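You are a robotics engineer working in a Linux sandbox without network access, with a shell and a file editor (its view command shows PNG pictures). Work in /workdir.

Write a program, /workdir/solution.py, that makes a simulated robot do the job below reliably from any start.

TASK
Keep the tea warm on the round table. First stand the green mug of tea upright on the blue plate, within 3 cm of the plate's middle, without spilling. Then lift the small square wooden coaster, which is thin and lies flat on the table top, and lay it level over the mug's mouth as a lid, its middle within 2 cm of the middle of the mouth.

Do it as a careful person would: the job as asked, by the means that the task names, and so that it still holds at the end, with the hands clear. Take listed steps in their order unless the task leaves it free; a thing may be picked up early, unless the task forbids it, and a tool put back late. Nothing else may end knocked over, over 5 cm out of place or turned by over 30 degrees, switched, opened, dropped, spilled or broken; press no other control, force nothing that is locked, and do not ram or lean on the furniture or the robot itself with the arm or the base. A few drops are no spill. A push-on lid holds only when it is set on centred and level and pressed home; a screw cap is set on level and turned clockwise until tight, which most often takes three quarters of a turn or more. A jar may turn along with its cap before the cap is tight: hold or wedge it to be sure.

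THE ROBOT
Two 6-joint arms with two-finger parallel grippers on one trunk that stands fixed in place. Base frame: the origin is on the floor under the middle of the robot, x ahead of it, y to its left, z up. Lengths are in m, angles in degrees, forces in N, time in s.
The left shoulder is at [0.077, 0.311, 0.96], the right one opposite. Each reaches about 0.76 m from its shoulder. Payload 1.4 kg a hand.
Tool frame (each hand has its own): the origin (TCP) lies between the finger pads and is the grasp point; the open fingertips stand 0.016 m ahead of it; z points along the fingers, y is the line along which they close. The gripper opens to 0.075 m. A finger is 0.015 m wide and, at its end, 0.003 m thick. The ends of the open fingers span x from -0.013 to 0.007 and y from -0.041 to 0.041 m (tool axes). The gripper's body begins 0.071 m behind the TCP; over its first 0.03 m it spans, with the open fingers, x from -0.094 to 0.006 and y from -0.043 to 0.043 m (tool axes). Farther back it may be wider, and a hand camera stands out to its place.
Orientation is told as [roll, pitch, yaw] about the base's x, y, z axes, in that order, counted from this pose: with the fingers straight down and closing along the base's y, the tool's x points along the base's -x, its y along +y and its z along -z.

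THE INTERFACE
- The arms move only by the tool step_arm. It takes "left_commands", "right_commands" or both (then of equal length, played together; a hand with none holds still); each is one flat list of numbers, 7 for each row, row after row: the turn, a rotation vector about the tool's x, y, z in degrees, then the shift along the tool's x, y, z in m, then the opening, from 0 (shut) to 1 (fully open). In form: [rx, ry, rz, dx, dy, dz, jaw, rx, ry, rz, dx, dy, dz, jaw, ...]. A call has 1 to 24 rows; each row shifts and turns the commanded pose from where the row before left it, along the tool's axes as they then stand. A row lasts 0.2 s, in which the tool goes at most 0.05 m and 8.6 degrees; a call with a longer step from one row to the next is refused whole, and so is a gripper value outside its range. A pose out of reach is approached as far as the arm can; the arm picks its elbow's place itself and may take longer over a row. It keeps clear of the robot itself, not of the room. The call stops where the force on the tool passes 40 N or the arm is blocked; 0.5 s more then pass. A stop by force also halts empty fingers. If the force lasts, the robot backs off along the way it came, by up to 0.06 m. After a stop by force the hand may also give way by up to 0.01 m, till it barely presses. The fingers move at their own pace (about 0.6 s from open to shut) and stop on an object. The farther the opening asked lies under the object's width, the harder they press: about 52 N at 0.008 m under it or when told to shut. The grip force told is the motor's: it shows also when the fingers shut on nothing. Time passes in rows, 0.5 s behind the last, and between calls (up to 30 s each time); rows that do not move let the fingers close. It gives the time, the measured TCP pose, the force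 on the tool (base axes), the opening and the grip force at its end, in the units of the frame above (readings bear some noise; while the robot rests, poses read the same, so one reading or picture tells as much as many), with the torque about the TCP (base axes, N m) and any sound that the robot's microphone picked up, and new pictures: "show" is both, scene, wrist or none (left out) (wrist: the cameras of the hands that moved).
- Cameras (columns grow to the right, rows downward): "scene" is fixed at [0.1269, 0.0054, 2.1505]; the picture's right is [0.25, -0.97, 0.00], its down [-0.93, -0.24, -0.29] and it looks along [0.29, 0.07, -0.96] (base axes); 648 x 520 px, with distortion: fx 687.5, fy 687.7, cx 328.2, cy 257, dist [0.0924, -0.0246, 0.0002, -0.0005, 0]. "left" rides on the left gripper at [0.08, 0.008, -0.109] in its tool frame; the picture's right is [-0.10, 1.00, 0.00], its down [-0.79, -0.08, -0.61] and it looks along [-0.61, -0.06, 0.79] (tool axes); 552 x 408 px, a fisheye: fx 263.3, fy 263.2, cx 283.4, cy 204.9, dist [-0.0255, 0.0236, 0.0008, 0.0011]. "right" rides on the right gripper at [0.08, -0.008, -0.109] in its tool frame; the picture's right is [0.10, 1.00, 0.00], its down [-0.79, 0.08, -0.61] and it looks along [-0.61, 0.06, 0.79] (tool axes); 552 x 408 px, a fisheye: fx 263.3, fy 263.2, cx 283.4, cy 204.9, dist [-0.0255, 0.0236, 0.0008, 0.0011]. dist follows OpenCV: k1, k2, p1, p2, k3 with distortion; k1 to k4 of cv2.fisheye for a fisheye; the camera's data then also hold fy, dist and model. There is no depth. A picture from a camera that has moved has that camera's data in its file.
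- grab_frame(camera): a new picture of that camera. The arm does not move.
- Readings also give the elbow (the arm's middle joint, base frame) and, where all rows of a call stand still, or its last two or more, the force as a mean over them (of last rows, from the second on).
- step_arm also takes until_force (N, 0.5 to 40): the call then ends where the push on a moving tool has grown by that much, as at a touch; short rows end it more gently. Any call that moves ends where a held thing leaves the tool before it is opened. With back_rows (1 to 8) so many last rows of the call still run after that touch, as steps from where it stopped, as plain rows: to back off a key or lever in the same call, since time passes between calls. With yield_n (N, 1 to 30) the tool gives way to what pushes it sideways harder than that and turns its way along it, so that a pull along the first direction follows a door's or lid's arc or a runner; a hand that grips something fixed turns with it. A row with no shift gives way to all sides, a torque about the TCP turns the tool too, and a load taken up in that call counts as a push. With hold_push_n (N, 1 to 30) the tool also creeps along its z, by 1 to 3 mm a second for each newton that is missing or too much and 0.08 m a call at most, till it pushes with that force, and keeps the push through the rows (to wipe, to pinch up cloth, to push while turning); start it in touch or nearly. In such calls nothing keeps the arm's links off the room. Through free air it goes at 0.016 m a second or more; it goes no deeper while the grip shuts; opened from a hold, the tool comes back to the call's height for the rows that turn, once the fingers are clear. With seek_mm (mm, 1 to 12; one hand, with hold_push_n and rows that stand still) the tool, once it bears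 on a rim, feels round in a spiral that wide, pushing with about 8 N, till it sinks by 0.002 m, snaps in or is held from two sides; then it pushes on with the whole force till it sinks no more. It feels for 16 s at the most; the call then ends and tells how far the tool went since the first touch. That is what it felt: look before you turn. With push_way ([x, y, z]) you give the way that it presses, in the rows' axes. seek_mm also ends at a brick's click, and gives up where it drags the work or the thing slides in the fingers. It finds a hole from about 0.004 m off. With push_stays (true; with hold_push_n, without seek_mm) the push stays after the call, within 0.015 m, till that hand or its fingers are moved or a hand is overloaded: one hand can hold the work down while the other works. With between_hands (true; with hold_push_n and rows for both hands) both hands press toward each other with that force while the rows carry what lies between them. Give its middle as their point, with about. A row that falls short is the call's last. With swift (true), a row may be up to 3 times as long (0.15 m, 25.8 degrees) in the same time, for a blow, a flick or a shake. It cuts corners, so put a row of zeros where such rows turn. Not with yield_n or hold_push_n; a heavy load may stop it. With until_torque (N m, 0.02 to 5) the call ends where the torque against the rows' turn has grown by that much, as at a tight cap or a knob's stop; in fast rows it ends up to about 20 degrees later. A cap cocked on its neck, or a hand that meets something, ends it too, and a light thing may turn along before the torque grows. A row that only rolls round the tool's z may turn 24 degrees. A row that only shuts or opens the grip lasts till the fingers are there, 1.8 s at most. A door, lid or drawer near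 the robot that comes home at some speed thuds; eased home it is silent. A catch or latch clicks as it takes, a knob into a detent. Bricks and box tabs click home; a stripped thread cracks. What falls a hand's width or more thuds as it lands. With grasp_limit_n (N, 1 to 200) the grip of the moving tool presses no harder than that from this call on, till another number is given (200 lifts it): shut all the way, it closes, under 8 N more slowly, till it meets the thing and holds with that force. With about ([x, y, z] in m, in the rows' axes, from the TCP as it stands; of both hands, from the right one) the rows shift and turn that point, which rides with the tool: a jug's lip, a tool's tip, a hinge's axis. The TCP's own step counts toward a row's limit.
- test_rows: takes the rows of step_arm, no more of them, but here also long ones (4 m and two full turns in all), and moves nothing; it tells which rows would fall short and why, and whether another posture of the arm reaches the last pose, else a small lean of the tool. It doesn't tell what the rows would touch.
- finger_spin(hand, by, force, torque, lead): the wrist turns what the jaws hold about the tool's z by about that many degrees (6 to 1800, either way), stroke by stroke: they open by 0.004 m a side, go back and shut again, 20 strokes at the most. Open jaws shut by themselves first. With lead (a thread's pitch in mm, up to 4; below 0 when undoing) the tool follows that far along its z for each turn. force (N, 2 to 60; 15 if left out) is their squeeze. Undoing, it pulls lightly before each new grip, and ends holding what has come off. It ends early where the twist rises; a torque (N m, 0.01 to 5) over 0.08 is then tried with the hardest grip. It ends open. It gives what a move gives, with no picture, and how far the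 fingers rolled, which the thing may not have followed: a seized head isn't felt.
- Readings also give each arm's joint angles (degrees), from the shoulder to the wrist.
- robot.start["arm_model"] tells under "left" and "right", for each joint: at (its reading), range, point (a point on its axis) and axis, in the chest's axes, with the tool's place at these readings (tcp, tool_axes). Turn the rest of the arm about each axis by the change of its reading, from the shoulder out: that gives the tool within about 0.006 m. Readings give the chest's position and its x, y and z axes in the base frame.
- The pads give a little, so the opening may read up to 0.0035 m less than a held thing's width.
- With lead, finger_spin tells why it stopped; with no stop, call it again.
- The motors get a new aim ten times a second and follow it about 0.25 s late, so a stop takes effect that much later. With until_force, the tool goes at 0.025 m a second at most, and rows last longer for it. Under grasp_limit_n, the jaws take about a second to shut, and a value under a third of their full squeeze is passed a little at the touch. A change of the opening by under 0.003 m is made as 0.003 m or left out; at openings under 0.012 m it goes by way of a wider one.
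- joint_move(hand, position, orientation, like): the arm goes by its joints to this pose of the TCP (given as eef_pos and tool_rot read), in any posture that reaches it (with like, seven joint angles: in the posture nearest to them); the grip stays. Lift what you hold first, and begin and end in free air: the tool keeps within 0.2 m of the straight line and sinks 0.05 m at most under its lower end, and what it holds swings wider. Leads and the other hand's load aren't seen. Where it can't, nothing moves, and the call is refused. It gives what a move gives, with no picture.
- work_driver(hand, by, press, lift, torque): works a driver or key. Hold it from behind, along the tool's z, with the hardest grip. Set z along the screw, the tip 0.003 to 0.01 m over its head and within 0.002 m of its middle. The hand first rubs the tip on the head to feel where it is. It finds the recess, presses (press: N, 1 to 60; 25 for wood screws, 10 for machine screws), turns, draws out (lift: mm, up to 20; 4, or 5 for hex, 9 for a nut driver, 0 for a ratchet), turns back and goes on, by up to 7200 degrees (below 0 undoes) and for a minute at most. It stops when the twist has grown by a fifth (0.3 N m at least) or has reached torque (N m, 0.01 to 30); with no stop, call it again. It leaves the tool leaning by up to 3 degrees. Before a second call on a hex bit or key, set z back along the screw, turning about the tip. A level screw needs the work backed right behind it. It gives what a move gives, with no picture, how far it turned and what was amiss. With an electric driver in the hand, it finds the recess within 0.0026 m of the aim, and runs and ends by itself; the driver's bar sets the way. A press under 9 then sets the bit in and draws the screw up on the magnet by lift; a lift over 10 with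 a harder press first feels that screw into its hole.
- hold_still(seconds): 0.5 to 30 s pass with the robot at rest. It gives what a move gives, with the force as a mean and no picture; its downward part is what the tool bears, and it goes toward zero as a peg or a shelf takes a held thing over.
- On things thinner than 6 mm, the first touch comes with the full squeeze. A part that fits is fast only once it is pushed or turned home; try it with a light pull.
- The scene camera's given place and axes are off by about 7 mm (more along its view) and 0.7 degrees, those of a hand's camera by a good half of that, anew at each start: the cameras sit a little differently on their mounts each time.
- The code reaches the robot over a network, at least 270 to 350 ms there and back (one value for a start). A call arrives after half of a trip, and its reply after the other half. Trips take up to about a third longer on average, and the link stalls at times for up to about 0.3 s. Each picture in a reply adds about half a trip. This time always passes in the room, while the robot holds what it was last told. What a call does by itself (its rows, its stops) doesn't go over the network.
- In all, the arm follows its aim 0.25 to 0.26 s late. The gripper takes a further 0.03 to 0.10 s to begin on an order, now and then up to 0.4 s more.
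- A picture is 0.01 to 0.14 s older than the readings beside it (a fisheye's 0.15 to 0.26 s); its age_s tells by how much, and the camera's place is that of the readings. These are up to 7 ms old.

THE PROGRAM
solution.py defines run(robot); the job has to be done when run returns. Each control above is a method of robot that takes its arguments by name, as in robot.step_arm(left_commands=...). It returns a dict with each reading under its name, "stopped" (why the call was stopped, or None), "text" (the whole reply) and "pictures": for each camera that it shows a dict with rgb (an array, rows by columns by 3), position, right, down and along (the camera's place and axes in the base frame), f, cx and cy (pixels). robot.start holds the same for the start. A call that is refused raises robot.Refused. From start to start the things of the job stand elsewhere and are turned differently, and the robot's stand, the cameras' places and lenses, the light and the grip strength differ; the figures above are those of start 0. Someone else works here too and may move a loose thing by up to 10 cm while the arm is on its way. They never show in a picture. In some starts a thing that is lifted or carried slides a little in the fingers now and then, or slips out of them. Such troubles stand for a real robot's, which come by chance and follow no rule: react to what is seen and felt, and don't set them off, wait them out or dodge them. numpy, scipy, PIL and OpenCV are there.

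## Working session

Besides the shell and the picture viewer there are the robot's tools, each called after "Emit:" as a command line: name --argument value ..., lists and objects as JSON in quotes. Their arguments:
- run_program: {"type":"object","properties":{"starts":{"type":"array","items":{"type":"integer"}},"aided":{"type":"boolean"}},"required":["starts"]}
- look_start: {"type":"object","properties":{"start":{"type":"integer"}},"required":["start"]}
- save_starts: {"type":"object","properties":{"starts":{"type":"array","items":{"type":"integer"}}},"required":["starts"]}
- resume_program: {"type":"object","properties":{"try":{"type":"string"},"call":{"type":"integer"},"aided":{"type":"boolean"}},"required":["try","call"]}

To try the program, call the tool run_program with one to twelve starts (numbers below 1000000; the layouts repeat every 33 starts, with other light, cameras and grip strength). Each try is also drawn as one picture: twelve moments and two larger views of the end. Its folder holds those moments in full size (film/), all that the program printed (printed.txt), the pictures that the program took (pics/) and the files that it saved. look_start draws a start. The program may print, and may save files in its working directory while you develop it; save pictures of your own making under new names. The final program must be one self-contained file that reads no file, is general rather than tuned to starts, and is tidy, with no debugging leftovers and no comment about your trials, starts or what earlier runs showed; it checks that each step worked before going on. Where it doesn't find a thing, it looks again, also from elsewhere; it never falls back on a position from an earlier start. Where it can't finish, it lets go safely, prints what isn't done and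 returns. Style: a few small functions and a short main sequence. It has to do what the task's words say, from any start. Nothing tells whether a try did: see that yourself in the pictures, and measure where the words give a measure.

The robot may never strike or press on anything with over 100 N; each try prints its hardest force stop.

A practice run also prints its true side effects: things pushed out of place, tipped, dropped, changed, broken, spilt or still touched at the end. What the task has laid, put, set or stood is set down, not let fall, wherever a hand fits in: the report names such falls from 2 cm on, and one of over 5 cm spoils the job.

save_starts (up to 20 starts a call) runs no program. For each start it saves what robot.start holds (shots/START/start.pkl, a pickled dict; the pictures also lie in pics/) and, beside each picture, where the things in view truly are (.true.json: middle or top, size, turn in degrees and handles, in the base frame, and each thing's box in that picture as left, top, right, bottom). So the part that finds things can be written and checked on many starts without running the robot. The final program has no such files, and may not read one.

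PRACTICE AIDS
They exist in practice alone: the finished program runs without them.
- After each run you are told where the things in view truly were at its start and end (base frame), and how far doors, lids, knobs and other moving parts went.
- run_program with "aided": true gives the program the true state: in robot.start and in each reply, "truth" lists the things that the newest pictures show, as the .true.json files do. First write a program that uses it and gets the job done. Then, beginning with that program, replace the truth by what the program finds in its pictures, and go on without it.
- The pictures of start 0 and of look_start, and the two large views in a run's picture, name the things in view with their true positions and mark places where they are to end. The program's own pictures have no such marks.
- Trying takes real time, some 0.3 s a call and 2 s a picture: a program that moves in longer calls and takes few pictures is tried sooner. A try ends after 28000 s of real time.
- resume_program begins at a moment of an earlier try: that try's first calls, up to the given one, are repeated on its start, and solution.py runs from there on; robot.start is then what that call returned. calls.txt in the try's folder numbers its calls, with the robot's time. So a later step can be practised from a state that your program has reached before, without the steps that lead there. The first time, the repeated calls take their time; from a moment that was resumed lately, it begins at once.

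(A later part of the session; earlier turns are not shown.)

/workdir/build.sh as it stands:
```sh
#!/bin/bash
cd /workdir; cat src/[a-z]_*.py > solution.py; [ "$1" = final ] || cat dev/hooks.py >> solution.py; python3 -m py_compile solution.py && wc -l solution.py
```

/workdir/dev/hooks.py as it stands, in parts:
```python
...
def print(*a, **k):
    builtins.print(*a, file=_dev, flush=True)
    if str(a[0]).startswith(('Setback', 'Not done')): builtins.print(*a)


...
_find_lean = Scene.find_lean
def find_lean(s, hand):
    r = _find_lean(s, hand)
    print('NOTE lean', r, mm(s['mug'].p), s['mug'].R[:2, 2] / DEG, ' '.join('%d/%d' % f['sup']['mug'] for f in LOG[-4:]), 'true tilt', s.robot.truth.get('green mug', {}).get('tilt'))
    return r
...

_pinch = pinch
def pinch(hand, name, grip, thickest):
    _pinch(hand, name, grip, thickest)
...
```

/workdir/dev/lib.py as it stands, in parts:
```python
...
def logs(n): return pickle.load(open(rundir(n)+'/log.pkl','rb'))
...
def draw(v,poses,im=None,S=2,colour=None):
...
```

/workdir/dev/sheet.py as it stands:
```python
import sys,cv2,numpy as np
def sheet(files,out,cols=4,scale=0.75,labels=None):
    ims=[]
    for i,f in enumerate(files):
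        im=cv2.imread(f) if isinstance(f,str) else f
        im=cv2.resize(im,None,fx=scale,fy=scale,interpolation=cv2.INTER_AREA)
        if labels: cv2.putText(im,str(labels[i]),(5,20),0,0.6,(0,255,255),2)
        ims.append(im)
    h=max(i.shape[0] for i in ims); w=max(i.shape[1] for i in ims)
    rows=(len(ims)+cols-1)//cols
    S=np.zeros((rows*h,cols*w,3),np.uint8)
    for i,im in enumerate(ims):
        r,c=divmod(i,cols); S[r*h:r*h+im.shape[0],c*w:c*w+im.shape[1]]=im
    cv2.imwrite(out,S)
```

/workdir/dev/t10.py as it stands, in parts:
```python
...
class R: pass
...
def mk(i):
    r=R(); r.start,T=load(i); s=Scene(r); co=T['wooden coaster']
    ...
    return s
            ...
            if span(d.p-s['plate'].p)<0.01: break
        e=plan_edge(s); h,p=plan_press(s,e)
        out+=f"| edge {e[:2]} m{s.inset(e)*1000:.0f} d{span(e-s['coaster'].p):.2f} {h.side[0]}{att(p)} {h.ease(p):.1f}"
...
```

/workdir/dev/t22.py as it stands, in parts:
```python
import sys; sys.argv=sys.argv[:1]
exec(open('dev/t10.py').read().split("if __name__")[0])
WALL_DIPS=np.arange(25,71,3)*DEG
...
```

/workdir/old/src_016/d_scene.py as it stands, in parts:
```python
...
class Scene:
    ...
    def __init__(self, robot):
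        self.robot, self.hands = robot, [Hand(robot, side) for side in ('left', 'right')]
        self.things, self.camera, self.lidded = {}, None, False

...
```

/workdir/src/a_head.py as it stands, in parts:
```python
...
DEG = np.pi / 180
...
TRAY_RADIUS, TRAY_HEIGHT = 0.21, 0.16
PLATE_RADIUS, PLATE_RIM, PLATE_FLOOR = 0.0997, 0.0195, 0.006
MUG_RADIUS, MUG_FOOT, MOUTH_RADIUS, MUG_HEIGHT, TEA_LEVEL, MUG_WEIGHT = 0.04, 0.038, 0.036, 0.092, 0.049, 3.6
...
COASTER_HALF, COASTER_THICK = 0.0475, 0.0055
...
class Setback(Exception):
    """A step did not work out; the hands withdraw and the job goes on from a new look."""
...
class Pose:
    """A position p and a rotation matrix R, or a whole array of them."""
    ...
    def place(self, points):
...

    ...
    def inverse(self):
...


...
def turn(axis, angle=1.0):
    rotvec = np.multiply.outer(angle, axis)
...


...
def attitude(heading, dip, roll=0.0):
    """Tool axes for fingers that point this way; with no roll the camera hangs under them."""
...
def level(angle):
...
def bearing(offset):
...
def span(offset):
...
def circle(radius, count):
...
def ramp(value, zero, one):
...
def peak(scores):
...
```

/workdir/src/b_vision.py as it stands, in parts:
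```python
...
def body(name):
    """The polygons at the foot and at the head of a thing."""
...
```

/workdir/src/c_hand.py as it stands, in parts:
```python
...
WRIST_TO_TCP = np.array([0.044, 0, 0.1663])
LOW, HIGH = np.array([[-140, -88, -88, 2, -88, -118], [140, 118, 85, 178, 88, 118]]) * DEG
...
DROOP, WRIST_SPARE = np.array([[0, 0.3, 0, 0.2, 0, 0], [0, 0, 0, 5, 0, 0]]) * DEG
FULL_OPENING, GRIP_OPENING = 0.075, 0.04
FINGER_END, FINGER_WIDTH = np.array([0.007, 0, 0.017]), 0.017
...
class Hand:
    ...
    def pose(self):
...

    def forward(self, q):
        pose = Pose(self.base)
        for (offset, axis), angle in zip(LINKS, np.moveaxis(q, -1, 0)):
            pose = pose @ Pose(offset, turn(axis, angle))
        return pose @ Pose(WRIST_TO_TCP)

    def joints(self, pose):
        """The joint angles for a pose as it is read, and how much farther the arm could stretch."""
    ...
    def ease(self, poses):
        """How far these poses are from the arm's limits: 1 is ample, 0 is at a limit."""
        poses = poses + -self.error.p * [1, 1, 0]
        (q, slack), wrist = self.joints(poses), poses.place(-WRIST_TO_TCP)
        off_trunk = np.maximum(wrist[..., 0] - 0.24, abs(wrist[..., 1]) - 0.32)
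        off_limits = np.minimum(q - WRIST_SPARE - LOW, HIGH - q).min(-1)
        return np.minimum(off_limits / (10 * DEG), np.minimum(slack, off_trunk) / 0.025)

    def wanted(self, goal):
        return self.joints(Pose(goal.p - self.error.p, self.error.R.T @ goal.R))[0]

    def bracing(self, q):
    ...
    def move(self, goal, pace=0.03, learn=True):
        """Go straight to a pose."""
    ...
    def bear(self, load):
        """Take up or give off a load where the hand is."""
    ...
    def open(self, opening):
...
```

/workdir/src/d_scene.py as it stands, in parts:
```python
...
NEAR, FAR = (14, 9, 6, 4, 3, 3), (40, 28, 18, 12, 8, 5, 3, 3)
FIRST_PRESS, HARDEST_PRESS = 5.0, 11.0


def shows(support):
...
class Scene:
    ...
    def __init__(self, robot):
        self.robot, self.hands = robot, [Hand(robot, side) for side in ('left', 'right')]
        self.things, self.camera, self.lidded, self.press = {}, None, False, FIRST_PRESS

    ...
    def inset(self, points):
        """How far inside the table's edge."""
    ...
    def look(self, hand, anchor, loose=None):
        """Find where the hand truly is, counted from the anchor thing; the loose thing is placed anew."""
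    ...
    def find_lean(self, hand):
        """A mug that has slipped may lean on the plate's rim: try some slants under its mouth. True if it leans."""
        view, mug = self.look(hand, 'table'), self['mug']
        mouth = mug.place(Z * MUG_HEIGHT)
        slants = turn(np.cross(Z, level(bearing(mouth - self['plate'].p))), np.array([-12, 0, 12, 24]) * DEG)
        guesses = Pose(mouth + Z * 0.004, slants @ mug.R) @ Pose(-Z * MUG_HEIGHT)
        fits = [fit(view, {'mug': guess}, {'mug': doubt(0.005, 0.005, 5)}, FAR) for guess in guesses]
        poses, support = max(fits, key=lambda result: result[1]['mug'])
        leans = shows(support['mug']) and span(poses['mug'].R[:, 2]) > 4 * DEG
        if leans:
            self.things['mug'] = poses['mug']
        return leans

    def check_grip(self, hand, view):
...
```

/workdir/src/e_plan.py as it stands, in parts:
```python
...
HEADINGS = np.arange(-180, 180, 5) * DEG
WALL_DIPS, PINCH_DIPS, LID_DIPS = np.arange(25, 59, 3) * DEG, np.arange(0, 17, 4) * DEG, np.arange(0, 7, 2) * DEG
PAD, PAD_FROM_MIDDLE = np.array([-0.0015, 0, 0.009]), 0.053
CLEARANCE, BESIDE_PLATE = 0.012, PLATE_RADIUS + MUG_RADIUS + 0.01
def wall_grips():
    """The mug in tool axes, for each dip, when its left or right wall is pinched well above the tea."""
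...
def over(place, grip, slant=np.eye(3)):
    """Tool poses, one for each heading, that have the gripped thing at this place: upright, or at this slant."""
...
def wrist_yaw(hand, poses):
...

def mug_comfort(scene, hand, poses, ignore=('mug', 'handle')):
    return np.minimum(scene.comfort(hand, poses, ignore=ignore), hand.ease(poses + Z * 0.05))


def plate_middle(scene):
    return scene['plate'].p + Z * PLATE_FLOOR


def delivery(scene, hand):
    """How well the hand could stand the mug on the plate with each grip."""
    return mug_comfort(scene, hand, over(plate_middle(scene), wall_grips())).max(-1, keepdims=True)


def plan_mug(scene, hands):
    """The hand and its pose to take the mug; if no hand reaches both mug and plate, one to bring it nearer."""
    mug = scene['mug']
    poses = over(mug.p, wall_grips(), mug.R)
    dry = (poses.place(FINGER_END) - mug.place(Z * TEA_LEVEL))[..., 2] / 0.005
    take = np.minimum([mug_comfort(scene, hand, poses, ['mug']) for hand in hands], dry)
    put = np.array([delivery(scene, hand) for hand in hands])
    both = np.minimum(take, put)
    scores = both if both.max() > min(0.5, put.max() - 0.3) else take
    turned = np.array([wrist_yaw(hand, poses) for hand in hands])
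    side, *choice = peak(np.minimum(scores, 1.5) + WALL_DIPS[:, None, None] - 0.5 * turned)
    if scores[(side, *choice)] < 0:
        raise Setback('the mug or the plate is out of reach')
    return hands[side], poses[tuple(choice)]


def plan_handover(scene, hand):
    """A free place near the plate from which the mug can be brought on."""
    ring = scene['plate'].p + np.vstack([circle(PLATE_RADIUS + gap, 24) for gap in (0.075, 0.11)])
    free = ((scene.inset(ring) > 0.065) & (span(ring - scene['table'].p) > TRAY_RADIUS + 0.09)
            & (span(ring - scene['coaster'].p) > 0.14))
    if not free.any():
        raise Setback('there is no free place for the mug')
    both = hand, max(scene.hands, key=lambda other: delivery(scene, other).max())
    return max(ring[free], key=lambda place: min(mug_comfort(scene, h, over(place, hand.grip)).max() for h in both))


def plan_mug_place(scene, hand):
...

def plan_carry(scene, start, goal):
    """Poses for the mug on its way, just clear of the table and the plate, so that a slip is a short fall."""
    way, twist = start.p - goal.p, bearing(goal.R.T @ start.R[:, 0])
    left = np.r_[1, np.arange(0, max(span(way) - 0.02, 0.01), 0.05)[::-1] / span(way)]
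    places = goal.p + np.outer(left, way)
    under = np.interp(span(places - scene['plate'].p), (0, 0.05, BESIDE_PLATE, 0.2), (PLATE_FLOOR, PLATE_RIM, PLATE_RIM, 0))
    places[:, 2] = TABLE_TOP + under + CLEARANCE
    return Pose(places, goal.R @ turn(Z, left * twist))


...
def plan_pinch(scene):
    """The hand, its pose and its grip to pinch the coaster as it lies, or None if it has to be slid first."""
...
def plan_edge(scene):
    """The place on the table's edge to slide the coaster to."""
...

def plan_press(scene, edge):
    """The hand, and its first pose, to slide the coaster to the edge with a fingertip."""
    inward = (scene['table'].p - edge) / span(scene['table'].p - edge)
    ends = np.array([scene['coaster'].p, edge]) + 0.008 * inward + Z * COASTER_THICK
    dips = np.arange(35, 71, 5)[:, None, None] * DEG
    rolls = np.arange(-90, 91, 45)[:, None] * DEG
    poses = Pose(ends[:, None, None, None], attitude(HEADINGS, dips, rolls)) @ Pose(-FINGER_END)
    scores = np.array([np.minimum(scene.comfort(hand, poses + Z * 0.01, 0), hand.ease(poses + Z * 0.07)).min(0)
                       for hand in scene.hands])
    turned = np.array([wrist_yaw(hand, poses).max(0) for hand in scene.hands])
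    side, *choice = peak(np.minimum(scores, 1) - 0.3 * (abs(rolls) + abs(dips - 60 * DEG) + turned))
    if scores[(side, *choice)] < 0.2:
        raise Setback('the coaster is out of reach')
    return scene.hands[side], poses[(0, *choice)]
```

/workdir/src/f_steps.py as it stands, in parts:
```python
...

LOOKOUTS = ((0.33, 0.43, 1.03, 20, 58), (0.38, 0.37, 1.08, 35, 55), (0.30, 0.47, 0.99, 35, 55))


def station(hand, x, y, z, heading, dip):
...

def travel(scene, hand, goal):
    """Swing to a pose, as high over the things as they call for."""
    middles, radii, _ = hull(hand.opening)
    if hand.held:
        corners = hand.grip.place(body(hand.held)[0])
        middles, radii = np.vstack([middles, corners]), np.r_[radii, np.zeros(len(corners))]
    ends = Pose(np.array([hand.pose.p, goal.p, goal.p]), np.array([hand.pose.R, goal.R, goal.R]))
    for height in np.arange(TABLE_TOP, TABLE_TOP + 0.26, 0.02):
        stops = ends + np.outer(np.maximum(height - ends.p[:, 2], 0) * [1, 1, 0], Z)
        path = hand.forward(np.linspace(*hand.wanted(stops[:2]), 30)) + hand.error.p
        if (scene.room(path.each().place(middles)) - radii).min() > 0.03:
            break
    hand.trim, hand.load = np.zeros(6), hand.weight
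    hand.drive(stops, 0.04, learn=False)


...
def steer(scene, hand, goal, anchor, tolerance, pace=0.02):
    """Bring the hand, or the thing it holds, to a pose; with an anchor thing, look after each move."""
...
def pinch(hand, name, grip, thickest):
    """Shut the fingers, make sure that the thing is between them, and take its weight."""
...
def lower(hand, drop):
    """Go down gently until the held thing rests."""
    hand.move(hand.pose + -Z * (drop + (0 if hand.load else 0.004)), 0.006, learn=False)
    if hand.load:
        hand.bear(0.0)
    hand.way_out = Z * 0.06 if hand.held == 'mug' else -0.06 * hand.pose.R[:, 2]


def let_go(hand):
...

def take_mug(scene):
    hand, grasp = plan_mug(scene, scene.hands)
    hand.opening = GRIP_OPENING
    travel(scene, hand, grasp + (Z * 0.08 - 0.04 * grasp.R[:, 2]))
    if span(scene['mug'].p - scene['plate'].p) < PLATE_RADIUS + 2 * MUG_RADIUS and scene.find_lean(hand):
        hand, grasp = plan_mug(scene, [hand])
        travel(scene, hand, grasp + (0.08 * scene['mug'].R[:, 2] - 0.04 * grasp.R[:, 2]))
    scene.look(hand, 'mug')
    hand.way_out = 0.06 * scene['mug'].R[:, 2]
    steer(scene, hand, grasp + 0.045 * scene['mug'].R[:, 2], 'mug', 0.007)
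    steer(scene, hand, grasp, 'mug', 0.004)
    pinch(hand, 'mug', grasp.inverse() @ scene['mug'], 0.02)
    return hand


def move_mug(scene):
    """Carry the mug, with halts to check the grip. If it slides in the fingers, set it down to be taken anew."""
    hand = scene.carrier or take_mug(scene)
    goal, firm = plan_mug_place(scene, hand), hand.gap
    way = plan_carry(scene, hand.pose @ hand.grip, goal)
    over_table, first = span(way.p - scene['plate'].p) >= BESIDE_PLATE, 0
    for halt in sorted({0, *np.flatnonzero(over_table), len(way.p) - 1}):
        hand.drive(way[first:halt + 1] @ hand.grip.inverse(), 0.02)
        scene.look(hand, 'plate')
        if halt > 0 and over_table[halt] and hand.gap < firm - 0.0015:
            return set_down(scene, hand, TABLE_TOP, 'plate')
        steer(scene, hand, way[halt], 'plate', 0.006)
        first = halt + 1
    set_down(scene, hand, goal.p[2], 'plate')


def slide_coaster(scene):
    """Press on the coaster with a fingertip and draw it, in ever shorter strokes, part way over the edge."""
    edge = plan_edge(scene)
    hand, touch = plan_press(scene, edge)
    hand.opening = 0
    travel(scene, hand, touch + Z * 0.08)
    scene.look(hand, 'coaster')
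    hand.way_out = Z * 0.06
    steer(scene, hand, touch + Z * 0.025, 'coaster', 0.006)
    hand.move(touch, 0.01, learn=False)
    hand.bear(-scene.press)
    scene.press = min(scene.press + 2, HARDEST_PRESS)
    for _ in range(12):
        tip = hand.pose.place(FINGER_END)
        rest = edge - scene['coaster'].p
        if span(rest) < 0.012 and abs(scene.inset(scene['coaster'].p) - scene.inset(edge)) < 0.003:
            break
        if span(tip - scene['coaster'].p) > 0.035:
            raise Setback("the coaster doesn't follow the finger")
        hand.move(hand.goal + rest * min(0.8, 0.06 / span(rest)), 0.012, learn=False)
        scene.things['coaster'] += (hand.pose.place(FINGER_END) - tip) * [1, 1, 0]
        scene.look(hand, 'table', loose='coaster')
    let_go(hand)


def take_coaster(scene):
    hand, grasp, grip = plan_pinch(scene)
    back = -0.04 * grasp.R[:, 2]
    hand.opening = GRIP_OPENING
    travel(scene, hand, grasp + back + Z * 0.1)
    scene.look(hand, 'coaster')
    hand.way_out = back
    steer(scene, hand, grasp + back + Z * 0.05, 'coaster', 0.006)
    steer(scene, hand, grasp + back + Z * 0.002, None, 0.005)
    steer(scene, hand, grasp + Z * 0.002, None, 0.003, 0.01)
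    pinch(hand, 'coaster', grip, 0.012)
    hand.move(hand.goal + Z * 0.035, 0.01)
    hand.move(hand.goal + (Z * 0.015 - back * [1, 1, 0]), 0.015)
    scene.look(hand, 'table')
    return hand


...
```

```bash
cd /workdir && cat > dev/t30.py <<'E'
exec(open('dev/lib.py').read())
class H(Hand):
    def __init__(s,side): s.base=np.array([0.06,0.3 if side=='left' else -0.3,0.96])
for d in sorted(glob.glob('runs/0[12][0-9]_*')):
    if int(d[5:8]) not in (18,23) or not os.path.exists(d+'/log.pkl'): continue
    n=d[5:8]+'_'+d.split('start')[1]; G={}
    for f in logs(n):
        if f['ctx'] and 'camera' in f['doubts']: G.setdefault(f['lens']['file'],[]).append(f)
    out=[];last=None
    for k,g in G.items():
        if 'reading' not in g[0]: continue
        f=max(g,key=lambda f:sum(np.sqrt(p) for p,_ in f['sup'].values()))
        h=H(f['ctx']['side']); tr=Pose(*f['out']['camera'])@Pose(*f['ctx']['mount']).inverse(); rd=Pose(*g[0]['reading'])
        key=(f['ctx']['side'][0],f['ctx']['anchor'][0],(f['ctx']['held'] or '-')[0])
        a=h.joints(rd)[1]-h.joints(tr)[1]; b=h.joints(rd)[1]-h.joints(tr+-(tr.p-rd.p)*[1,1,0])[1]
        out.append((' %s:'%''.join(key) if key!=last else '')+('%d/%d,'%(a*1000,b*1000) if key!=last or key[2]=='m' and len(out)%3==0 else '')); last=key
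    print(n,''.join(out)[:230])
E
python3 dev/t30.py
```

```text
018_10  lm-:1/8, ltm:1/9, lpm:0/10,0/10, rc-:-10/-3, rt-:-11/-3, rc-:0/0, rtc:-14/-5, rmc:-12/0, rp-:-3/-2,
018_12  lm-:-13/-12, ltm:-17/-13, lm-:-15/-13, ltm:-18/-12,-18/-12, lpm:-19/-12,-18/-12, rc-:0/-3, rt-:0/-4, rc-:-11/-1, rtc:-8/-1, rmc:5/-1, rp-:-3/0,
018_13  lm-:-5/2, ltm:-9/3, lpm:-3/5,-3/5, rc-:-4/11, rt-:-4/11, rc-:-2/0, rtc:-21/-12, rmc:-1/6, lp-:-6/3,
018_14  lm-:0/5, ltm:-4/7, lpm:-7/9,-6/10, rc-:-19/0, rt-:-20/0, rc-:-29/-1, rtc:-39/-4, rmc:-10/-1, lp-:-1/4,
018_15  lm-:5/-3, ltm:4/-1, lpm:6/0,6/0, rc-:6/-2, rt-:7/-3, rc-:4/-1, rtc:-10/-13, rmc:6/2, rp-:1/-1,
018_18  lm-:9/-1, ltm:7/-1, lpm:0/1,0/1, rc-:5/-8, rt-:4/-9, rc-:-13/-8, rtc:-17/-8, rmc:13/-2, rp-:-4/-2,
018_29  lm-:13/4, ltm:14/6,13/8, rm-:26/10, rtm:27/12, rpm:31/13, rc-:32/14, rt-:32/15, rc-:22/7, rtc:22/7, rmc:28/-1, rp-:3/5,
018_31  lm-:1/1, ltm:1/3,3/4, rm-:1/5, rtm:1/7, rpm:3/7,2/8, rc-:5/8, rt-:6/8, rc-:6/1, rtc:3/0, rmc:2/0, rp-:3/2,
018_4  lm-:13/3, ltm:9/3, lpm:10/5,10/5, rc-:19/13, rt-:20/12, rc-:17/5, rtc:1/-4, rmc:17/1, rp-:6/6,
018_5  lm-:24/2, ltm:26/3, lpm:15/3,16/3, rc-:27/4, rt-:30/4, rc-:7/0, rtc:4/-8, rmc:28/0, rp-:3/1,
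018_6  lm-:8/-2, ltm:9/-1, lpm:20/0,21/0, rc-:15/7, rt-:16/8, rc-:36/-1, rtc:26/-2, rmc:-10/4, rp-:14/2,
018_8  lm-:0/-5, ltm:-2/-5, lpm:6/-2,7/-2, rc-:1/2, rt-:2/2, rc-:18/-2, rtc:-9/-11, rmc:-6/3, lp-:-8/-2, lc-:0/-2, ltc:10/2, lmc:9/3, lp-:-5/0,
023_0  lm-:4/2, lpm:2/4,1/3,2/4, rc-:12/8, rt-:13/9, rc-:6/0, rtc:8/0, rmc:10/1, rp-:2/3,
023_1  lm-:9/-1, lpm:11/0,12/0, rc-:11/1, rt-:10/1, rc-:12/1, rtc:-10/-8, rmc:8/2, rp-:6/1,
023_19  rm-:6/3, rpm:0/1,4/3,6/5,6/4, rc-:8/5, rt-:9/6, rc-:4/2, rtc:1/-1, rmc:6/0, rp-:3/2,
023_2  lm-:15/8, lpm:17/10,17/10,18/10, rc-:10/8, rt-:13/8, rc-:11/0, rtc:8/-1, rmc:2/1, rp-:7/4,
023_21  lm-:-9/-3, lpm:-13/-4, lm-:-9/-3, lpm:-13/-3,-15/-4, lm-:-10/-3, lpm:-13/-3,-15/-3,-16/-3, rc-:-5/1, rt-:-5/1, rc-:-16/0, rtc:-21/-1, rmc:6/1, rp-:-4/1,
023_22  lm-:-2/-6, lpm:-4/-5,-2/-5, rc-:12/10, rt-:14/11, rc-:11/1, rtc:6/-1, rmc:10/4, lp-:-9/-6,
023_23  lm-:23/8, lpm:25/10, lm-:23/6, lpm:26/10,23/9,19/11, rc-:12/4, rt-:13/5, rc-:3/0, rtc:2/0, rmc:10/-1, rp-:1/2,
023_25  lm-:6/-2, lpm:4/-1,3/-1,7/0, lm-:7/-2, lpm:8/0,8/0,7/0,8/0, rc-:8/0, rt-:7/0, rc-:10/0, rtc:2/-2, rmc:0/0, rp-:5/0,
023_27  lm-:15/5, lpm:18/7,17/6,18/6, rc-:-3/-8, rt-:-3/-9, rc-:4/-2, rtc:-3/-2, rmc:-9/-2, rp-:2/-4,
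023_3  lm-:-2/-1, lpm:-2/0,0/0, rc-:1/6, rt-:0/6, rc-:16/4, rtc:-7/-2, rmc:-10/-1, rp-:12/6,
023_30  lm-:2/1, lpm:1/1,2/3,5/2, rc-:-7/-6, rt-:-23/-6, rc-:-4/-3, rt-:-7/-5, rc-:-7/-5, rt-:-12/-7, rc-:-6/-5,
023_32  lm-:5/4, lpm:6/8, lt-:1/4, lm-:4/4, lpm:5/8,4/7,2/9, rc-:-6/-11, rt-:-5/-11, rc-:-16/-8, rtc:-39/-23, rmc:0/2, rp-:-4/-4,
```

```bash
cd /workdir && cp -r src old/src_023 && python3 - <<'E'
def sub(p,*pairs):
    s=open(p).read()
    for a,b in pairs:
        assert s.count(a)==1,(p,a,s.count(a))
        s=s.replace(a,b)
    open(p,'w').write(s)
sub('src/c_hand.py',
('''        poses = poses + -self.error.p * [1, 1, 0]
        (q, slack), wrist = self.joints(poses), poses.place(-WRIST_TO_TCP)
        off_trunk = np.maximum(wrist[..., 0] - 0.24, abs(wrist[..., 1]) - 0.32)
        off_limits = np.minimum(q - WRIST_SPARE - LOW, HIGH - q).min(-1)
        return np.minimum(off_limits / (10 * DEG), np.minimum(slack, off_trunk) / 0.025)

    def wanted(self, goal):
        return self.joints(Pose(goal.p - self.error.p, self.error.R.T @ goal.R))[0]
''','''        slack, poses = self.joints(self.as_read(poses))[1], poses + -self.error.p * [1, 1, 0]
        q, wrist = self.joints(poses)[0], poses.place(-WRIST_TO_TCP)
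        off_trunk = np.maximum(wrist[..., 0] - 0.24, abs(wrist[..., 1]) - 0.32)
        off_limits = np.minimum(q - WRIST_SPARE - LOW, HIGH - q).min(-1)
        return np.min([slack / 0.015, off_trunk / 0.025, off_limits / (10 * DEG)], axis=0)

    def wanted(self, goal):
        return self.joints(self.as_read(goal))[0]
'''),
('''    def forward(self, q):''','''    def as_read(self, pose):
        return Pose(pose.p - self.error.p, self.error.R.T @ pose.R)

    def forward(self, q):'''))
sub('src/d_scene.py',
("FIRST_PRESS, HARDEST_PRESS = 5.0, 11.0\n",""),
("self.things, self.camera, self.lidded, self.press = {}, None, False, FIRST_PRESS","self.things, self.camera, self.lidded = {}, None, False"))
s=open('src/e_plan.py').read()
a=s.index('def mug_comfort'); b=s.index('def plan_carry')
s=s[:a]+'''def mug_comfort(scene, hand, poses, ignore=('mug', 'handle')):
    return np.minimum(scene.comfort(hand, poses, ignore=ignore), hand.ease(poses + Z * 0.025))


def plate_middle(scene):
    return scene['plate'].p + Z * PLATE_FLOOR


def delivery(scene, hand):
    """How well the hand could stand the mug on the plate with each grip; steeper fingers hold it more firmly."""
    comfort = mug_comfort(scene, hand, over(plate_middle(scene), wall_grips()))
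    return np.minimum(comfort.max(-1, keepdims=True), FIRMNESS)


def plan_mug(scene, hands):
    """The hand and its pose to take the mug; if no hand reaches both mug and plate well, one to bring it nearer."""
    mug = scene['mug']
    poses = over(mug.p, wall_grips(), mug.R)
    dry = (poses.place(FINGER_END) - mug.place(Z * TEA_LEVEL))[..., 2] / 0.005
    take = np.minimum([mug_comfort(scene, hand, poses, ['mug']) for hand in hands], np.minimum(dry, FIRMNESS))
    both = np.minimum(take, [delivery(scene, hand) for hand in hands])
    best = max(delivery(scene, hand).max() for hand in scene.hands)
    scores = both if both.max() > min(0.8, best - 0.2) else take
    turned = np.array([wrist_yaw(hand, poses) for hand in hands])
    side, *choice = peak(np.minimum(scores, 1.5) + 0.3 * WALL_DIPS[:, None, None] - 0.5 * turned)
    if scores[(side, *choice)] < 0:
        raise Setback('the mug or the plate is out of reach')
    return hands[side], poses[tuple(choice)]


def plan_handover(scene, hand):
    """A free place near the plate from which the mug can be brought on."""
    ring = scene['plate'].p + np.vstack([circle(PLATE_RADIUS + gap, 24) for gap in (0.075, 0.11)])
    free = ((scene.inset(ring) > 0.065) & (span(ring - scene['table'].p) > TRAY_RADIUS + 0.09)
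            & (span(ring - scene['coaster'].p) > 0.14))
    if not free.any():
        raise Setback('there is no free place for the mug')
    both = hand, max(scene.hands, key=lambda other: delivery(scene, other).max())
    comfort = np.min([mug_comfort(scene, h, over(ring[free, None], hand.grip)).max(-1) for h in both], axis=0)
    return ring[free][np.argmax(np.minimum(comfort, 1.5) - 2 * span(ring[free] - scene['mug'].p))]


def plan_mug_place(scene, hand):
    """Where the held mug goes: on the plate, unless another grip or hand would reach that far better."""
    poses = over(plate_middle(scene), hand.grip)
    best = max(delivery(scene, other).max() for other in scene.hands)
    if mug_comfort(scene, hand, poses).max() < min(0.3, best - 0.4):
        poses = over(plan_handover(scene, hand), hand.grip)
    comfort = np.minimum(mug_comfort(scene, hand, poses), 1.5)
    return poses[np.argmax(comfort - 0.6 * wrist_yaw(hand, poses))] @ hand.grip


'''+s[b:]
a=s.index('def plan_press')
s=s[:a]+'''def plan_press(scene, edge):
    """The hand and its first pose to slide the coaster with a fingertip, and the place to slide it to.

    Only a steep finger takes the coaster along, so one that lies far off is first drawn nearer by its near side.
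    """
    coaster = scene['coaster'].p
    way, inward = level(bearing(edge - coaster)), level(bearing(scene['table'].p - edge))
    goals, offsets = np.array([edge, coaster + 0.06 * way]), np.array([0.008 * inward, 0.032 * way])
    ends = np.array([coaster + offsets, goals + offsets]) + Z * COASTER_THICK
    poses = Pose(ends[:, :, None, None], attitude(HEADINGS, PRESS_DIPS[:, None])) @ Pose(-FINGER_END)
    comfort = np.array([scene.comfort(hand, poses + Z * 0.01, 0).min(0) for hand in scene.hands])
    scores = np.minimum(comfort, ramp(PRESS_DIPS[:, None], 35 * DEG, 60 * DEG))
    scores[:, 1] -= 0.2 if span(edge - coaster) > 0.12 else np.inf
    turned = np.array([wrist_yaw(hand, poses).max(0) for hand in scene.hands])
    side, stage, *choice = peak(scores - 0.3 * turned - 0.1 * PRESS_DIPS[:, None])
    if comfort[(side, stage, *choice)] < 0.1:
        raise Setback('the coaster is out of reach')
    return scene.hands[side], poses[(0, stage, *choice)], goals[stage]


'''
s=s.replace('''WALL_DIPS, PINCH_DIPS, LID_DIPS = np.arange(25, 59, 3) * DEG, np.arange(0, 17, 4) * DEG, np.arange(0, 7, 2) * DEG
''','''WALL_DIPS, PRESS_DIPS = np.arange(24, 59, 2) * DEG, np.arange(42, 71, 2) * DEG
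PINCH_DIPS, LID_DIPS = np.arange(0, 17, 4) * DEG, np.arange(0, 7, 2) * DEG
FIRMNESS = (WALL_DIPS[:, None, None] - 15 * DEG) / (25 * DEG)
''')
open('src/e_plan.py','w').write(s)
s=open('src/f_steps.py').read()
a=s.index('def take_mug'); b=s.index('def move_mug')
s=s[:a]+'''def take_mug(scene):
    """Go over the mug, plan again with what the hand sees from there, and pinch the mug's wall."""
    hand, grasp = plan_mug(scene, scene.hands)
    hand.opening = GRIP_OPENING
    travel(scene, hand, grasp + 0.06 * aback(grasp))
    if span(scene['mug'].p - scene['plate'].p) < PLATE_RADIUS + 2 * MUG_RADIUS:
        scene.find_lean(hand)
    scene.look(hand, 'mug')
    hand, grasp = plan_mug(scene, [hand])
    way_up = aback(grasp, scene['mug'].R[:, 2])
    travel(scene, hand, grasp + 0.045 * way_up)
    scene.look(hand, 'mug')
    hand.way_out = 0.035 * way_up
    steer(scene, hand, grasp + 0.028 * way_up, 'mug', 0.007)
    steer(scene, hand, grasp, 'mug', 0.004)
    pinch(hand, 'mug', grasp.inverse() @ scene['mug'], 0.02)
    return hand


'''+s[b:]
a=s.index('def slide_coaster'); b=s.index('def take_coaster')
s=s[:a]+'''def draw(scene, hand, goal):
    """Draw the pressed coaster to the goal in ever shorter strokes; the fingertip must stay over the table."""
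    for _ in range(12):
        tip, rest = hand.pose.place(FINGER_END), goal - scene['coaster'].p
        if span(rest) < 0.012 and abs(scene.inset(scene['coaster'].p) - scene.inset(goal)) < 0.003:
            return
        stroke = rest * min(0.8, 0.06 / span(rest))
        if span(tip - scene['coaster'].p) > COASTER_HALF or scene.inset(tip + stroke) < 0.01:
            raise Setback("the coaster doesn't follow the finger")
        hand.move(hand.goal + stroke, 0.012, learn=False)
        scene.things['coaster'] += (hand.pose.place(FINGER_END) - tip) * [1, 1, 0]
        scene.look(hand, 'table', loose='coaster')


def slide_coaster(scene):
    """Press on the coaster with a fingertip and draw it toward the table's edge, and part way over it."""
    edge = plan_edge(scene)
    hand, touch, goal = plan_press(scene, scene.hands, edge)
    hand.opening = 0
    travel(scene, hand, touch + 0.055 * aback(touch))
    scene.look(hand, 'coaster')
    hand, touch, goal = plan_press(scene, [hand], edge)
    hand.way_out = 0.035 * aback(touch)
    steer(scene, hand, touch + 0.014 * aback(touch), 'coaster', 0.006)
    hand.move(touch, 0.01, learn=False)
    hand.bear(-PRESS)
    draw(scene, hand, goal)
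    let_go(hand)


'''+s[b:]
s=s.replace("hand.way_out = Z * 0.06 if hand.held == 'mug' else","hand.way_out = 0.035 * aback(hand.pose) if hand.held == 'mug' else")
s=s.replace('''0.99, 35, 55))
''','''0.99, 35, 55))
PRESS = 5.0
''')
s=s.replace('''def travel(scene''','''def aback(pose, up=Z):
    """The way to withdraw from a pose: half upward, half back along the fingers."""
    return up - pose.R[:, 2]


def travel(scene''')
open('src/f_steps.py','w').write(s)
sub('src/e_plan.py',("def plan_press(scene, edge):","def plan_press(scene, hands, edge):"),
("poses + Z * 0.01, 0).min(0) for hand in scene.hands])","poses + Z * 0.01, 0).min(0) for hand in hands])"),
("wrist_yaw(hand, poses).max(0) for hand in scene.hands])","wrist_yaw(hand, poses).max(0) for hand in hands])"),
("return scene.hands[side], poses[(0, stage","return hands[side], poses[(0, stage"))
sub('src/d_scene.py',(" under its mouth. True if it leans.\"\"\""," under its mouth.\"\"\""),
('''        leans = shows(support['mug']) and span(poses['mug'].R[:, 2]) > 4 * DEG
        if leans:
            self.things['mug'] = poses['mug']
        return leans
''','''        if shows(support['mug']) and span(poses['mug'].R[:, 2]) > 4 * DEG:
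            self.things['mug'] = poses['mug']
'''))
sub('dev/t10.py',("h,p=plan_press(s,e)","h,p,gl=plan_press(s,s.hands,e)"))
E
python3 dev/t10.py
```

```text
 0 l[-5 44]>-20 2.9/1.5 | edge [ 0.525 -0.304] m26 d0.03 r[ 0 60  0] 7.1 | r[32 16 90] 2.1 q[29. 57.] > [-25   2] 1.1 q[ 23. -69.] 0.9s
 1 l[ 0 44]>-15 2.9/1.9 | edge [ 0.497 -0.225] m16 d0.05 r[10 60  0] 7.1 | r[46 12 90] 2.0 q[27. 65.] > [-23   0] 1.2 q[ 21. -68.] 0.9s
 2 l[-5 54]>-15 2.7/1.9 | edge [ 0.536 -0.271] m26 d0.11 r[ 5 60  0] 2.3 | r[44 12 90] 2.2 q[35. 66.] > [-23   2] 1.0 q[ 24. -72.] 0.9s
 3 l[-5 58]>-30 2.6/3.7 | edge [ 0.455 -0.27 ] m26 d0.12 r[10 60  0] 7.0 | r[66 16 90] 1.5 q[126.  73.] > [-15   2] 1.1 q[ 21. -70.] 0.9s
 4 l[-5 54]>-20 2.7/2.1 | edge [ 0.473 -0.254] m26 d0.16 r[10 60  0] 2.6 | r[47 16 90] 2.1 q[44. 67.] > [-20   2] 1.1 q[ 24. -70.] 0.9s
 5 l[-10  48]>-35 1.7/3.4 | edge [ 0.513 -0.286] m26 d0.12 r[ 0 60  0] 2.1 | l[-21  12 -90] 1.7 q[58. 41.] > [-83   0] 1.2 q[ 22. -66.] 0.9s
 6 l[-5 58]>-30 2.7/2.5 | edge [ 0.448 -0.322] m19 d0.15 r[ 0 60  0] 5.3 | r[40 16 90] 2.1 q[34. 67.] > [-18   0] 1.1 q[ 18. -70.] 0.9s
 7 l[ 0 58]>-30 2.6/4.6 | edge [ 0.528 -0.334] m26 d0.11 r[ 0 60  0] 5.5 | r[27 16 90] 1.7 q[24. 54.] > [82  0] 1.0 q[24. 73.] 0.9s
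 8 l[ 0 58]>-25 2.8/4.7 | edge [ 0.472 -0.253] m26 d0.09 r[10 60  0] 7.0 | r[51 16 90] 2.0 q[46. 68.] > [-15   2] 1.0 q[ 26. -72.] 0.9s
 9 l[-10  54]>-25 2.0/4.4 r[30 30]>5 1.6/1.0 | edge [ 0.534 -0.322] m26 d0.05 r[ 0 60  0] 6.3 | r[31 16 90] 1.7 q[29. 57.] > [-28   0] 1.2 q[ 33. -60.] 1.0s
10 l[-15  42]>-25 3.4/1.5 | edge [ 0.496 -0.301] m26 d0.08 r[ 0 60  0] 5.9 | r[43 16 90] 2.1 q[45. 67.] > [-28   2] 1.0 q[ 19. -71.] 0.9s
11 l[-10  46]>-25 2.4/1.6 | edge [ 0.483 -0.266] m26 d0.18 r[ 0 58  0] 1.0 | r[67 16 90] 1.4 q[123.  74.] > [-28   2] 1.0 q[ 20. -72.] 0.9s
12 l[-5 54]>-20 2.9/1.9 | edge [ 0.475 -0.326] m16 d0.15 r[ 0 60  0] 4.7 | r[37 16 90] 1.9 q[26. 63.] > [-23   2] 1.1 q[ 24. -71.] 0.9s
13 l[ 0 58]>-20 2.8/2.1 | edge [ 0.505 -0.22 ] m26 d0.14 r[10 60  0] 1.6 | r[56 16 90] 2.1 q[48. 67.] > [-18   0] 1.2 q[ 28. -70.] 0.9s
14 l[ 0 40]>-15 3.0/1.6 | edge [ 0.582 -0.271] m26 d0.06 r[ 5 60  0] 1.7 | r[46  8 90] 2.1 q[30. 67.] > [-20   0] 1.2 q[ 28. -64.] 0.9s
15 l[ 0 48]>-30 2.8/1.9 | edge [ 0.544 -0.338] m26 d0.12 r[ 0 60  0] 3.6 | r[21 16 90] 1.5 q[22. 49.] > [72  0] 1.1 q[26. 74.] 0.9s
16 l[ 0 58]>-30 2.7/4.5 | edge [ 0.454 -0.293] m15 d0.07 r[ 5 60  0] 7.1 | r[35 12 90] 1.5 q[22. 66.] > [77  0] 1.2 q[22. 71.] 0.9s
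17 l[-10  58]>-20 2.7/4.1 r[40 46]>35 1.8/1.9 | edge [ 0.543 -0.305] m20 d0.14 r[ 0 56  0] 1.1 | l[-26   8 -90] 1.5 q[50. 32.] > [-70   0] 1.2 q[ 41. -55.] 1.0s
18 l[-5 58]>-35 2.8/3.7 | edge [ 0.44  -0.233] m26 d0.13 r[10 60  0] 6.9 | r[73 16 90] 1.3 q[124.  73.] > [-18   2] 0.7 q[ 16. -72.] 0.9s
19 r[40 36]>15 1.1/2.8 | edge [ 0.445 -0.302] m25 d0.12 r[ 0 60  0] 6.7 | r[33 16 90] 1.9 q[26. 64.] > [-30   2] 1.1 q[ 20. -69.] 0.9s
20 l[-10  48]>-15 3.0/1.8 | edge [ 0.484 -0.322] m26 d0.13 r[ 0 60  0] 4.5 | r[39 16 90] 2.0 q[37. 66.] > [-25   0] 1.2 q[ 22. -73.] 0.9s
21 l[-10  44]>-15 3.3/1.7 | edge [ 0.472 -0.304] m26 d0.05 r[ 0 60  0] 7.0 | r[36 12 90] 1.5 q[23. 67.] > [-25   0] 1.2 q[ 19. -70.] 0.9s
22 l[-5 40]>-10 3.2/1.7 | edge [ 0.474 -0.255] m26 d0.12 r[10 60  0] 5.2 | r[47 16 90] 2.2 q[39. 66.] > [-15   0] 1.2 q[ 34. -60.] 0.9s
23 l[-10  34]>-15 3.3/1.3 | edge [ 0.496 -0.253] m26 d0.06 r[10 60  0] 7.1 | r[55 16 90] 1.9 q[52. 69.] > [-18   0] 1.2 q[ 38. -58.] 0.9s
24 l[ 0 40]>-15 2.9/1.3 | edge [ 0.539 -0.235] m26 d0.13 r[10 56  0] 1.1 | l[-17   8 -90] 2.1 q[46. 42.] > [-70   0] 1.2 q[ 34. -60.] 0.9s
25 l[-5 36]>-25 3.1/1.4 | edge [ 0.556 -0.319] m26 d0.10 r[ 0 60  0] 1.9 | r[28 16 90] 1.9 q[26. 52.] > [-28   2] 1.1 q[ 21. -67.] 0.9s
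26 l[10 48]>-25 1.7/3.8 | edge [ 0.508 -0.291] m17 d0.11 r[ 5 60  0] 4.0 | r[32 16 90] 2.1 q[29. 56.] > [70  0] 1.2 q[31. 61.] 0.9s
27 l[-5 48]>-20 3.0/1.9 | edge [ 0.554 -0.271] m25 d0.11 r[ 5 58  0] 1.2 | r[36 12 90] 1.5 q[22. 57.] > [-25   0] 1.1 q[ 18. -72.] 0.9s
28 l[ 5 58]>-25 2.6/5.0 | edge [ 0.445 -0.201] m26 d0.06 r[15 60  0] 7.2 | r[68 16 90] 1.6 q[70. 72.] > [-15   0] 0.9 q[ 23. -76.] 0.9s
29 l[-10  58]>-25 2.7/3.3 r[30 50]>10 1.5/2.0 | edge [ 0.564 -0.338] m26 d0.13 r[-5 60  0] 1.1 | r[21 16 90] 1.7 q[24. 47.] > [67  0] 1.2 q[42. 72.] 1.0s
30 l[-5 46]>-35 1.8/2.3 | edge [ 0.523 -0.304] m26 d0.11 r[ 0 60  0] 2.2 | r[46 16 90] 2.0 q[51. 67.] > [-25   2] 1.0 q[ 19. -72.] 0.9s
31 l[ 0 56]>-20 2.0/4.2 r[40 36]>35 1.6/1.4 | edge [ 0.573 -0.305] m26 d0.11 r[ 5 56  0] 1.4 | r[44  8 90] 1.8 q[25. 67.] > [-20   0] 1.2 q[ 32. -58.] 1.0s
32 l[-10  52]>-25 3.1/2.0 | edge [ 0.456 -0.269] m26 d0.12 r[ 5 60  0] 6.3 | r[59 16 90] 1.4 q[91. 74.] > [-23   2] 1.1 q[ 20. -71.] 0.9s
```

```bash
cd /workdir && cat > dev/t31.py <<'E'
import sys; sys.path.insert(0,'dev')
from t10 import *
rng=np.random.default_rng(1)
for i in range(33):
    s=mk(i); c0=s['coaster']; s.things['mug']=Pose(plate_middle(s),turn(Z,-105*DEG)); out='%2d '%i
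    for a in np.arange(6)*60+rng.uniform(0,60):
        c=c0+0.1*level(a*DEG)
        if s.inset(c.p)<0.03 or span(c.p-s['plate'].p)<0.15: out+='   -    |'; continue
        s.things['coaster']=c
        try:
            if plan_pinch(s): out+=' pinch  |'; continue
            e=plan_edge(s); h,p,g=plan_press(s,s.hands,e)
            out+='%s%d%s %.2f|'%(h.side[0],round(-np.arcsin(p.R[2,2])/DEG),' ' if np.allclose(g,e) else '*',span(c.p-h.base))
        except Setback as x: out+='%s %s|'%(x,c.p[:2])
    print(out)
E
python3 dev/t31.py
```

```text
 0 r60  0.58|r60  0.50|   -    |   -    |   -    |r60  0.58|
 1    -    |r60  0.48|   -    |   -    |r60  0.53|r60  0.59|
 2 r50* 0.67|   -    |   -    | pinch  |r60  0.53|r52  0.63|
 3    -    |   -    |r60  0.40|r60  0.43|r60  0.53|r58  0.60|
 4 r52* 0.67|   -    |   -    |r60  0.47|r60  0.54|r58* 0.63|
 5 r52* 0.67|r58  0.59|r60  0.50|   -    |r60  0.58|r54* 0.66|
 6 r58  0.60|r60  0.51|r60  0.43|r60  0.46|r60  0.56|r60* 0.62|
 7 r60* 0.62|r60  0.55|r60  0.46|   -    |r60  0.51|r56  0.60|
 8 r58  0.59|   -    |r60  0.43|   -    |r60  0.50|r60  0.58|
 9 r56  0.61|r60  0.57|r60  0.47|   -    |   -    |r60  0.57|
10 r60  0.59|   -    |   -    |   -    |r60  0.56|r60* 0.62|
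11 r48* 0.69|r56  0.60|r60  0.51|r60  0.52|r60* 0.62|r46* 0.69|
12 r58* 0.63|   -    |   -    |r60  0.44|r60  0.52|r56  0.61|
13 r52* 0.67|   -    |r60  0.50|r60  0.50|r58  0.60|r50* 0.67|
14 r48* 0.68|r60* 0.62|r60  0.52|   -    |   -    |r46  0.65|
15 r56* 0.65|   -    |   -    | pinch  |r60  0.55|r58* 0.63|
16 r60  0.55|r60  0.51|r60  0.41|   -    |   -    |r60  0.51|
17 r44* 0.70|   -    |   -    |r60  0.52|r58  0.60|r46* 0.69|
18 r56  0.60|r60  0.55|   -    |   -    |r60  0.47|r60  0.57|
19 r56  0.60|   -    |r60  0.44| pinch  |r60  0.49|r60  0.58|
20 r60* 0.62|   -    |r60  0.45|r60  0.47|r60  0.57|r58* 0.63|
21 r60  0.55|r60  0.49| pinch  |   -    |   -    |r60  0.52|
22 r60* 0.62|r60  0.56|r60  0.46| pinch  |r60  0.52|r56  0.61|
23    -    |r60  0.47|   -    |   -    |r60  0.54|r58  0.59|
24    -    |   -    |r60  0.51|r60  0.55|r56* 0.65|r44* 0.71|
25    -    |   -    | pinch  |   -    |r56  0.61|r50* 0.67|
26 r58* 0.64|r60  0.56|r60  0.47|   -    |r60  0.55|r58* 0.63|
27 r46* 0.70|   -    |   -    | pinch  |r60  0.57|r52* 0.67|
28 r60  0.55|   -    |r60  0.43|   -    |   -    |r60  0.50|
29 r48* 0.68|   -    |r60  0.53| pinch  |r48* 0.69|the coaster is out of reach [ 0.789 -0.343]|
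30 r52* 0.66|   -    |r60  0.49|   -    |r60  0.58|r52* 0.66|
31 r44* 0.71|   -    |   -    | pinch  |r60  0.57|r44  0.66|
32 r58  0.60|   -    |r60  0.42|   -    |r60  0.53|r56  0.60|
```

```bash
cd /workdir && cat > dev/sub.py <<'E'
def sub(p,*pairs):
    s=open(p).read()
    for a,b in pairs:
        assert s.count(a)==1,(p,a,s.count(a))
        s=s.replace(a,b)
    open(p,'w').write(s)
E
python3 - <<'E'
import sys; sys.path.insert(0,'dev')
from sub import sub
sub('src/e_plan.py',
("    goals, offsets = np.array([edge, coaster + 0.06 * way]), np.array([0.008 * inward, 0.032 * way])\n",
"""    corner = max(0.75 * body('coaster')[0] @ scene['coaster'].R.T, key=way.dot)
    goals, offsets = np.array([edge, coaster + 0.06 * way]), np.array([0.008 * inward, corner])
"""),("is first drawn nearer by its near side.","is first drawn nearer by a corner."))
sub('src/f_steps.py',
("        if span(tip - scene['coaster'].p) > COASTER_HALF or scene.inset(tip + stroke) < 0.01:",
 "        if abs(scene['coaster'].inverse().place(tip)).max() > COASTER_HALF or scene.inset(tip + stroke) < 0.01:"))
sub('dev/hooks.py',("""    r = _find_lean(s, hand)
    print('NOTE lean', r,""","""    r = _find_lean(s, hand)
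    print('NOTE lean',"""),
("_pinch = pinch\n","""_draw = draw
def draw(scene, hand, goal):
    print('NOTE press dip %.0f' % (-np.arcsin(hand.pose.R[2, 2]) / DEG))
    _draw(scene, hand, goal)

_pinch = pinch
"""))
E
python3 dev/t31.py | grep -E '(r4|out of)'; ./build.sh
```

```text
11 r50* 0.69|r56  0.60|r60  0.51|r60  0.52|r60* 0.62|r46* 0.69|
14 r50* 0.68|r60* 0.62|r60  0.52|   -    |   -    |r46  0.65|
17 r48* 0.70|   -    |   -    |r60  0.52|r58  0.60|r52* 0.69|
24    -    |   -    |r60  0.51|r60  0.55|r58* 0.65|r48* 0.71|
27 r46* 0.70|   -    |   -    | pinch  |r60  0.57|r52* 0.67|
29 r50* 0.68|   -    |r60  0.53| pinch  |r50* 0.69|the coaster is out of reach [ 0.789 -0.343]|
31 r48* 0.71|   -    |   -    | pinch  |r60  0.57|r44  0.66|
1251 solution.py
```

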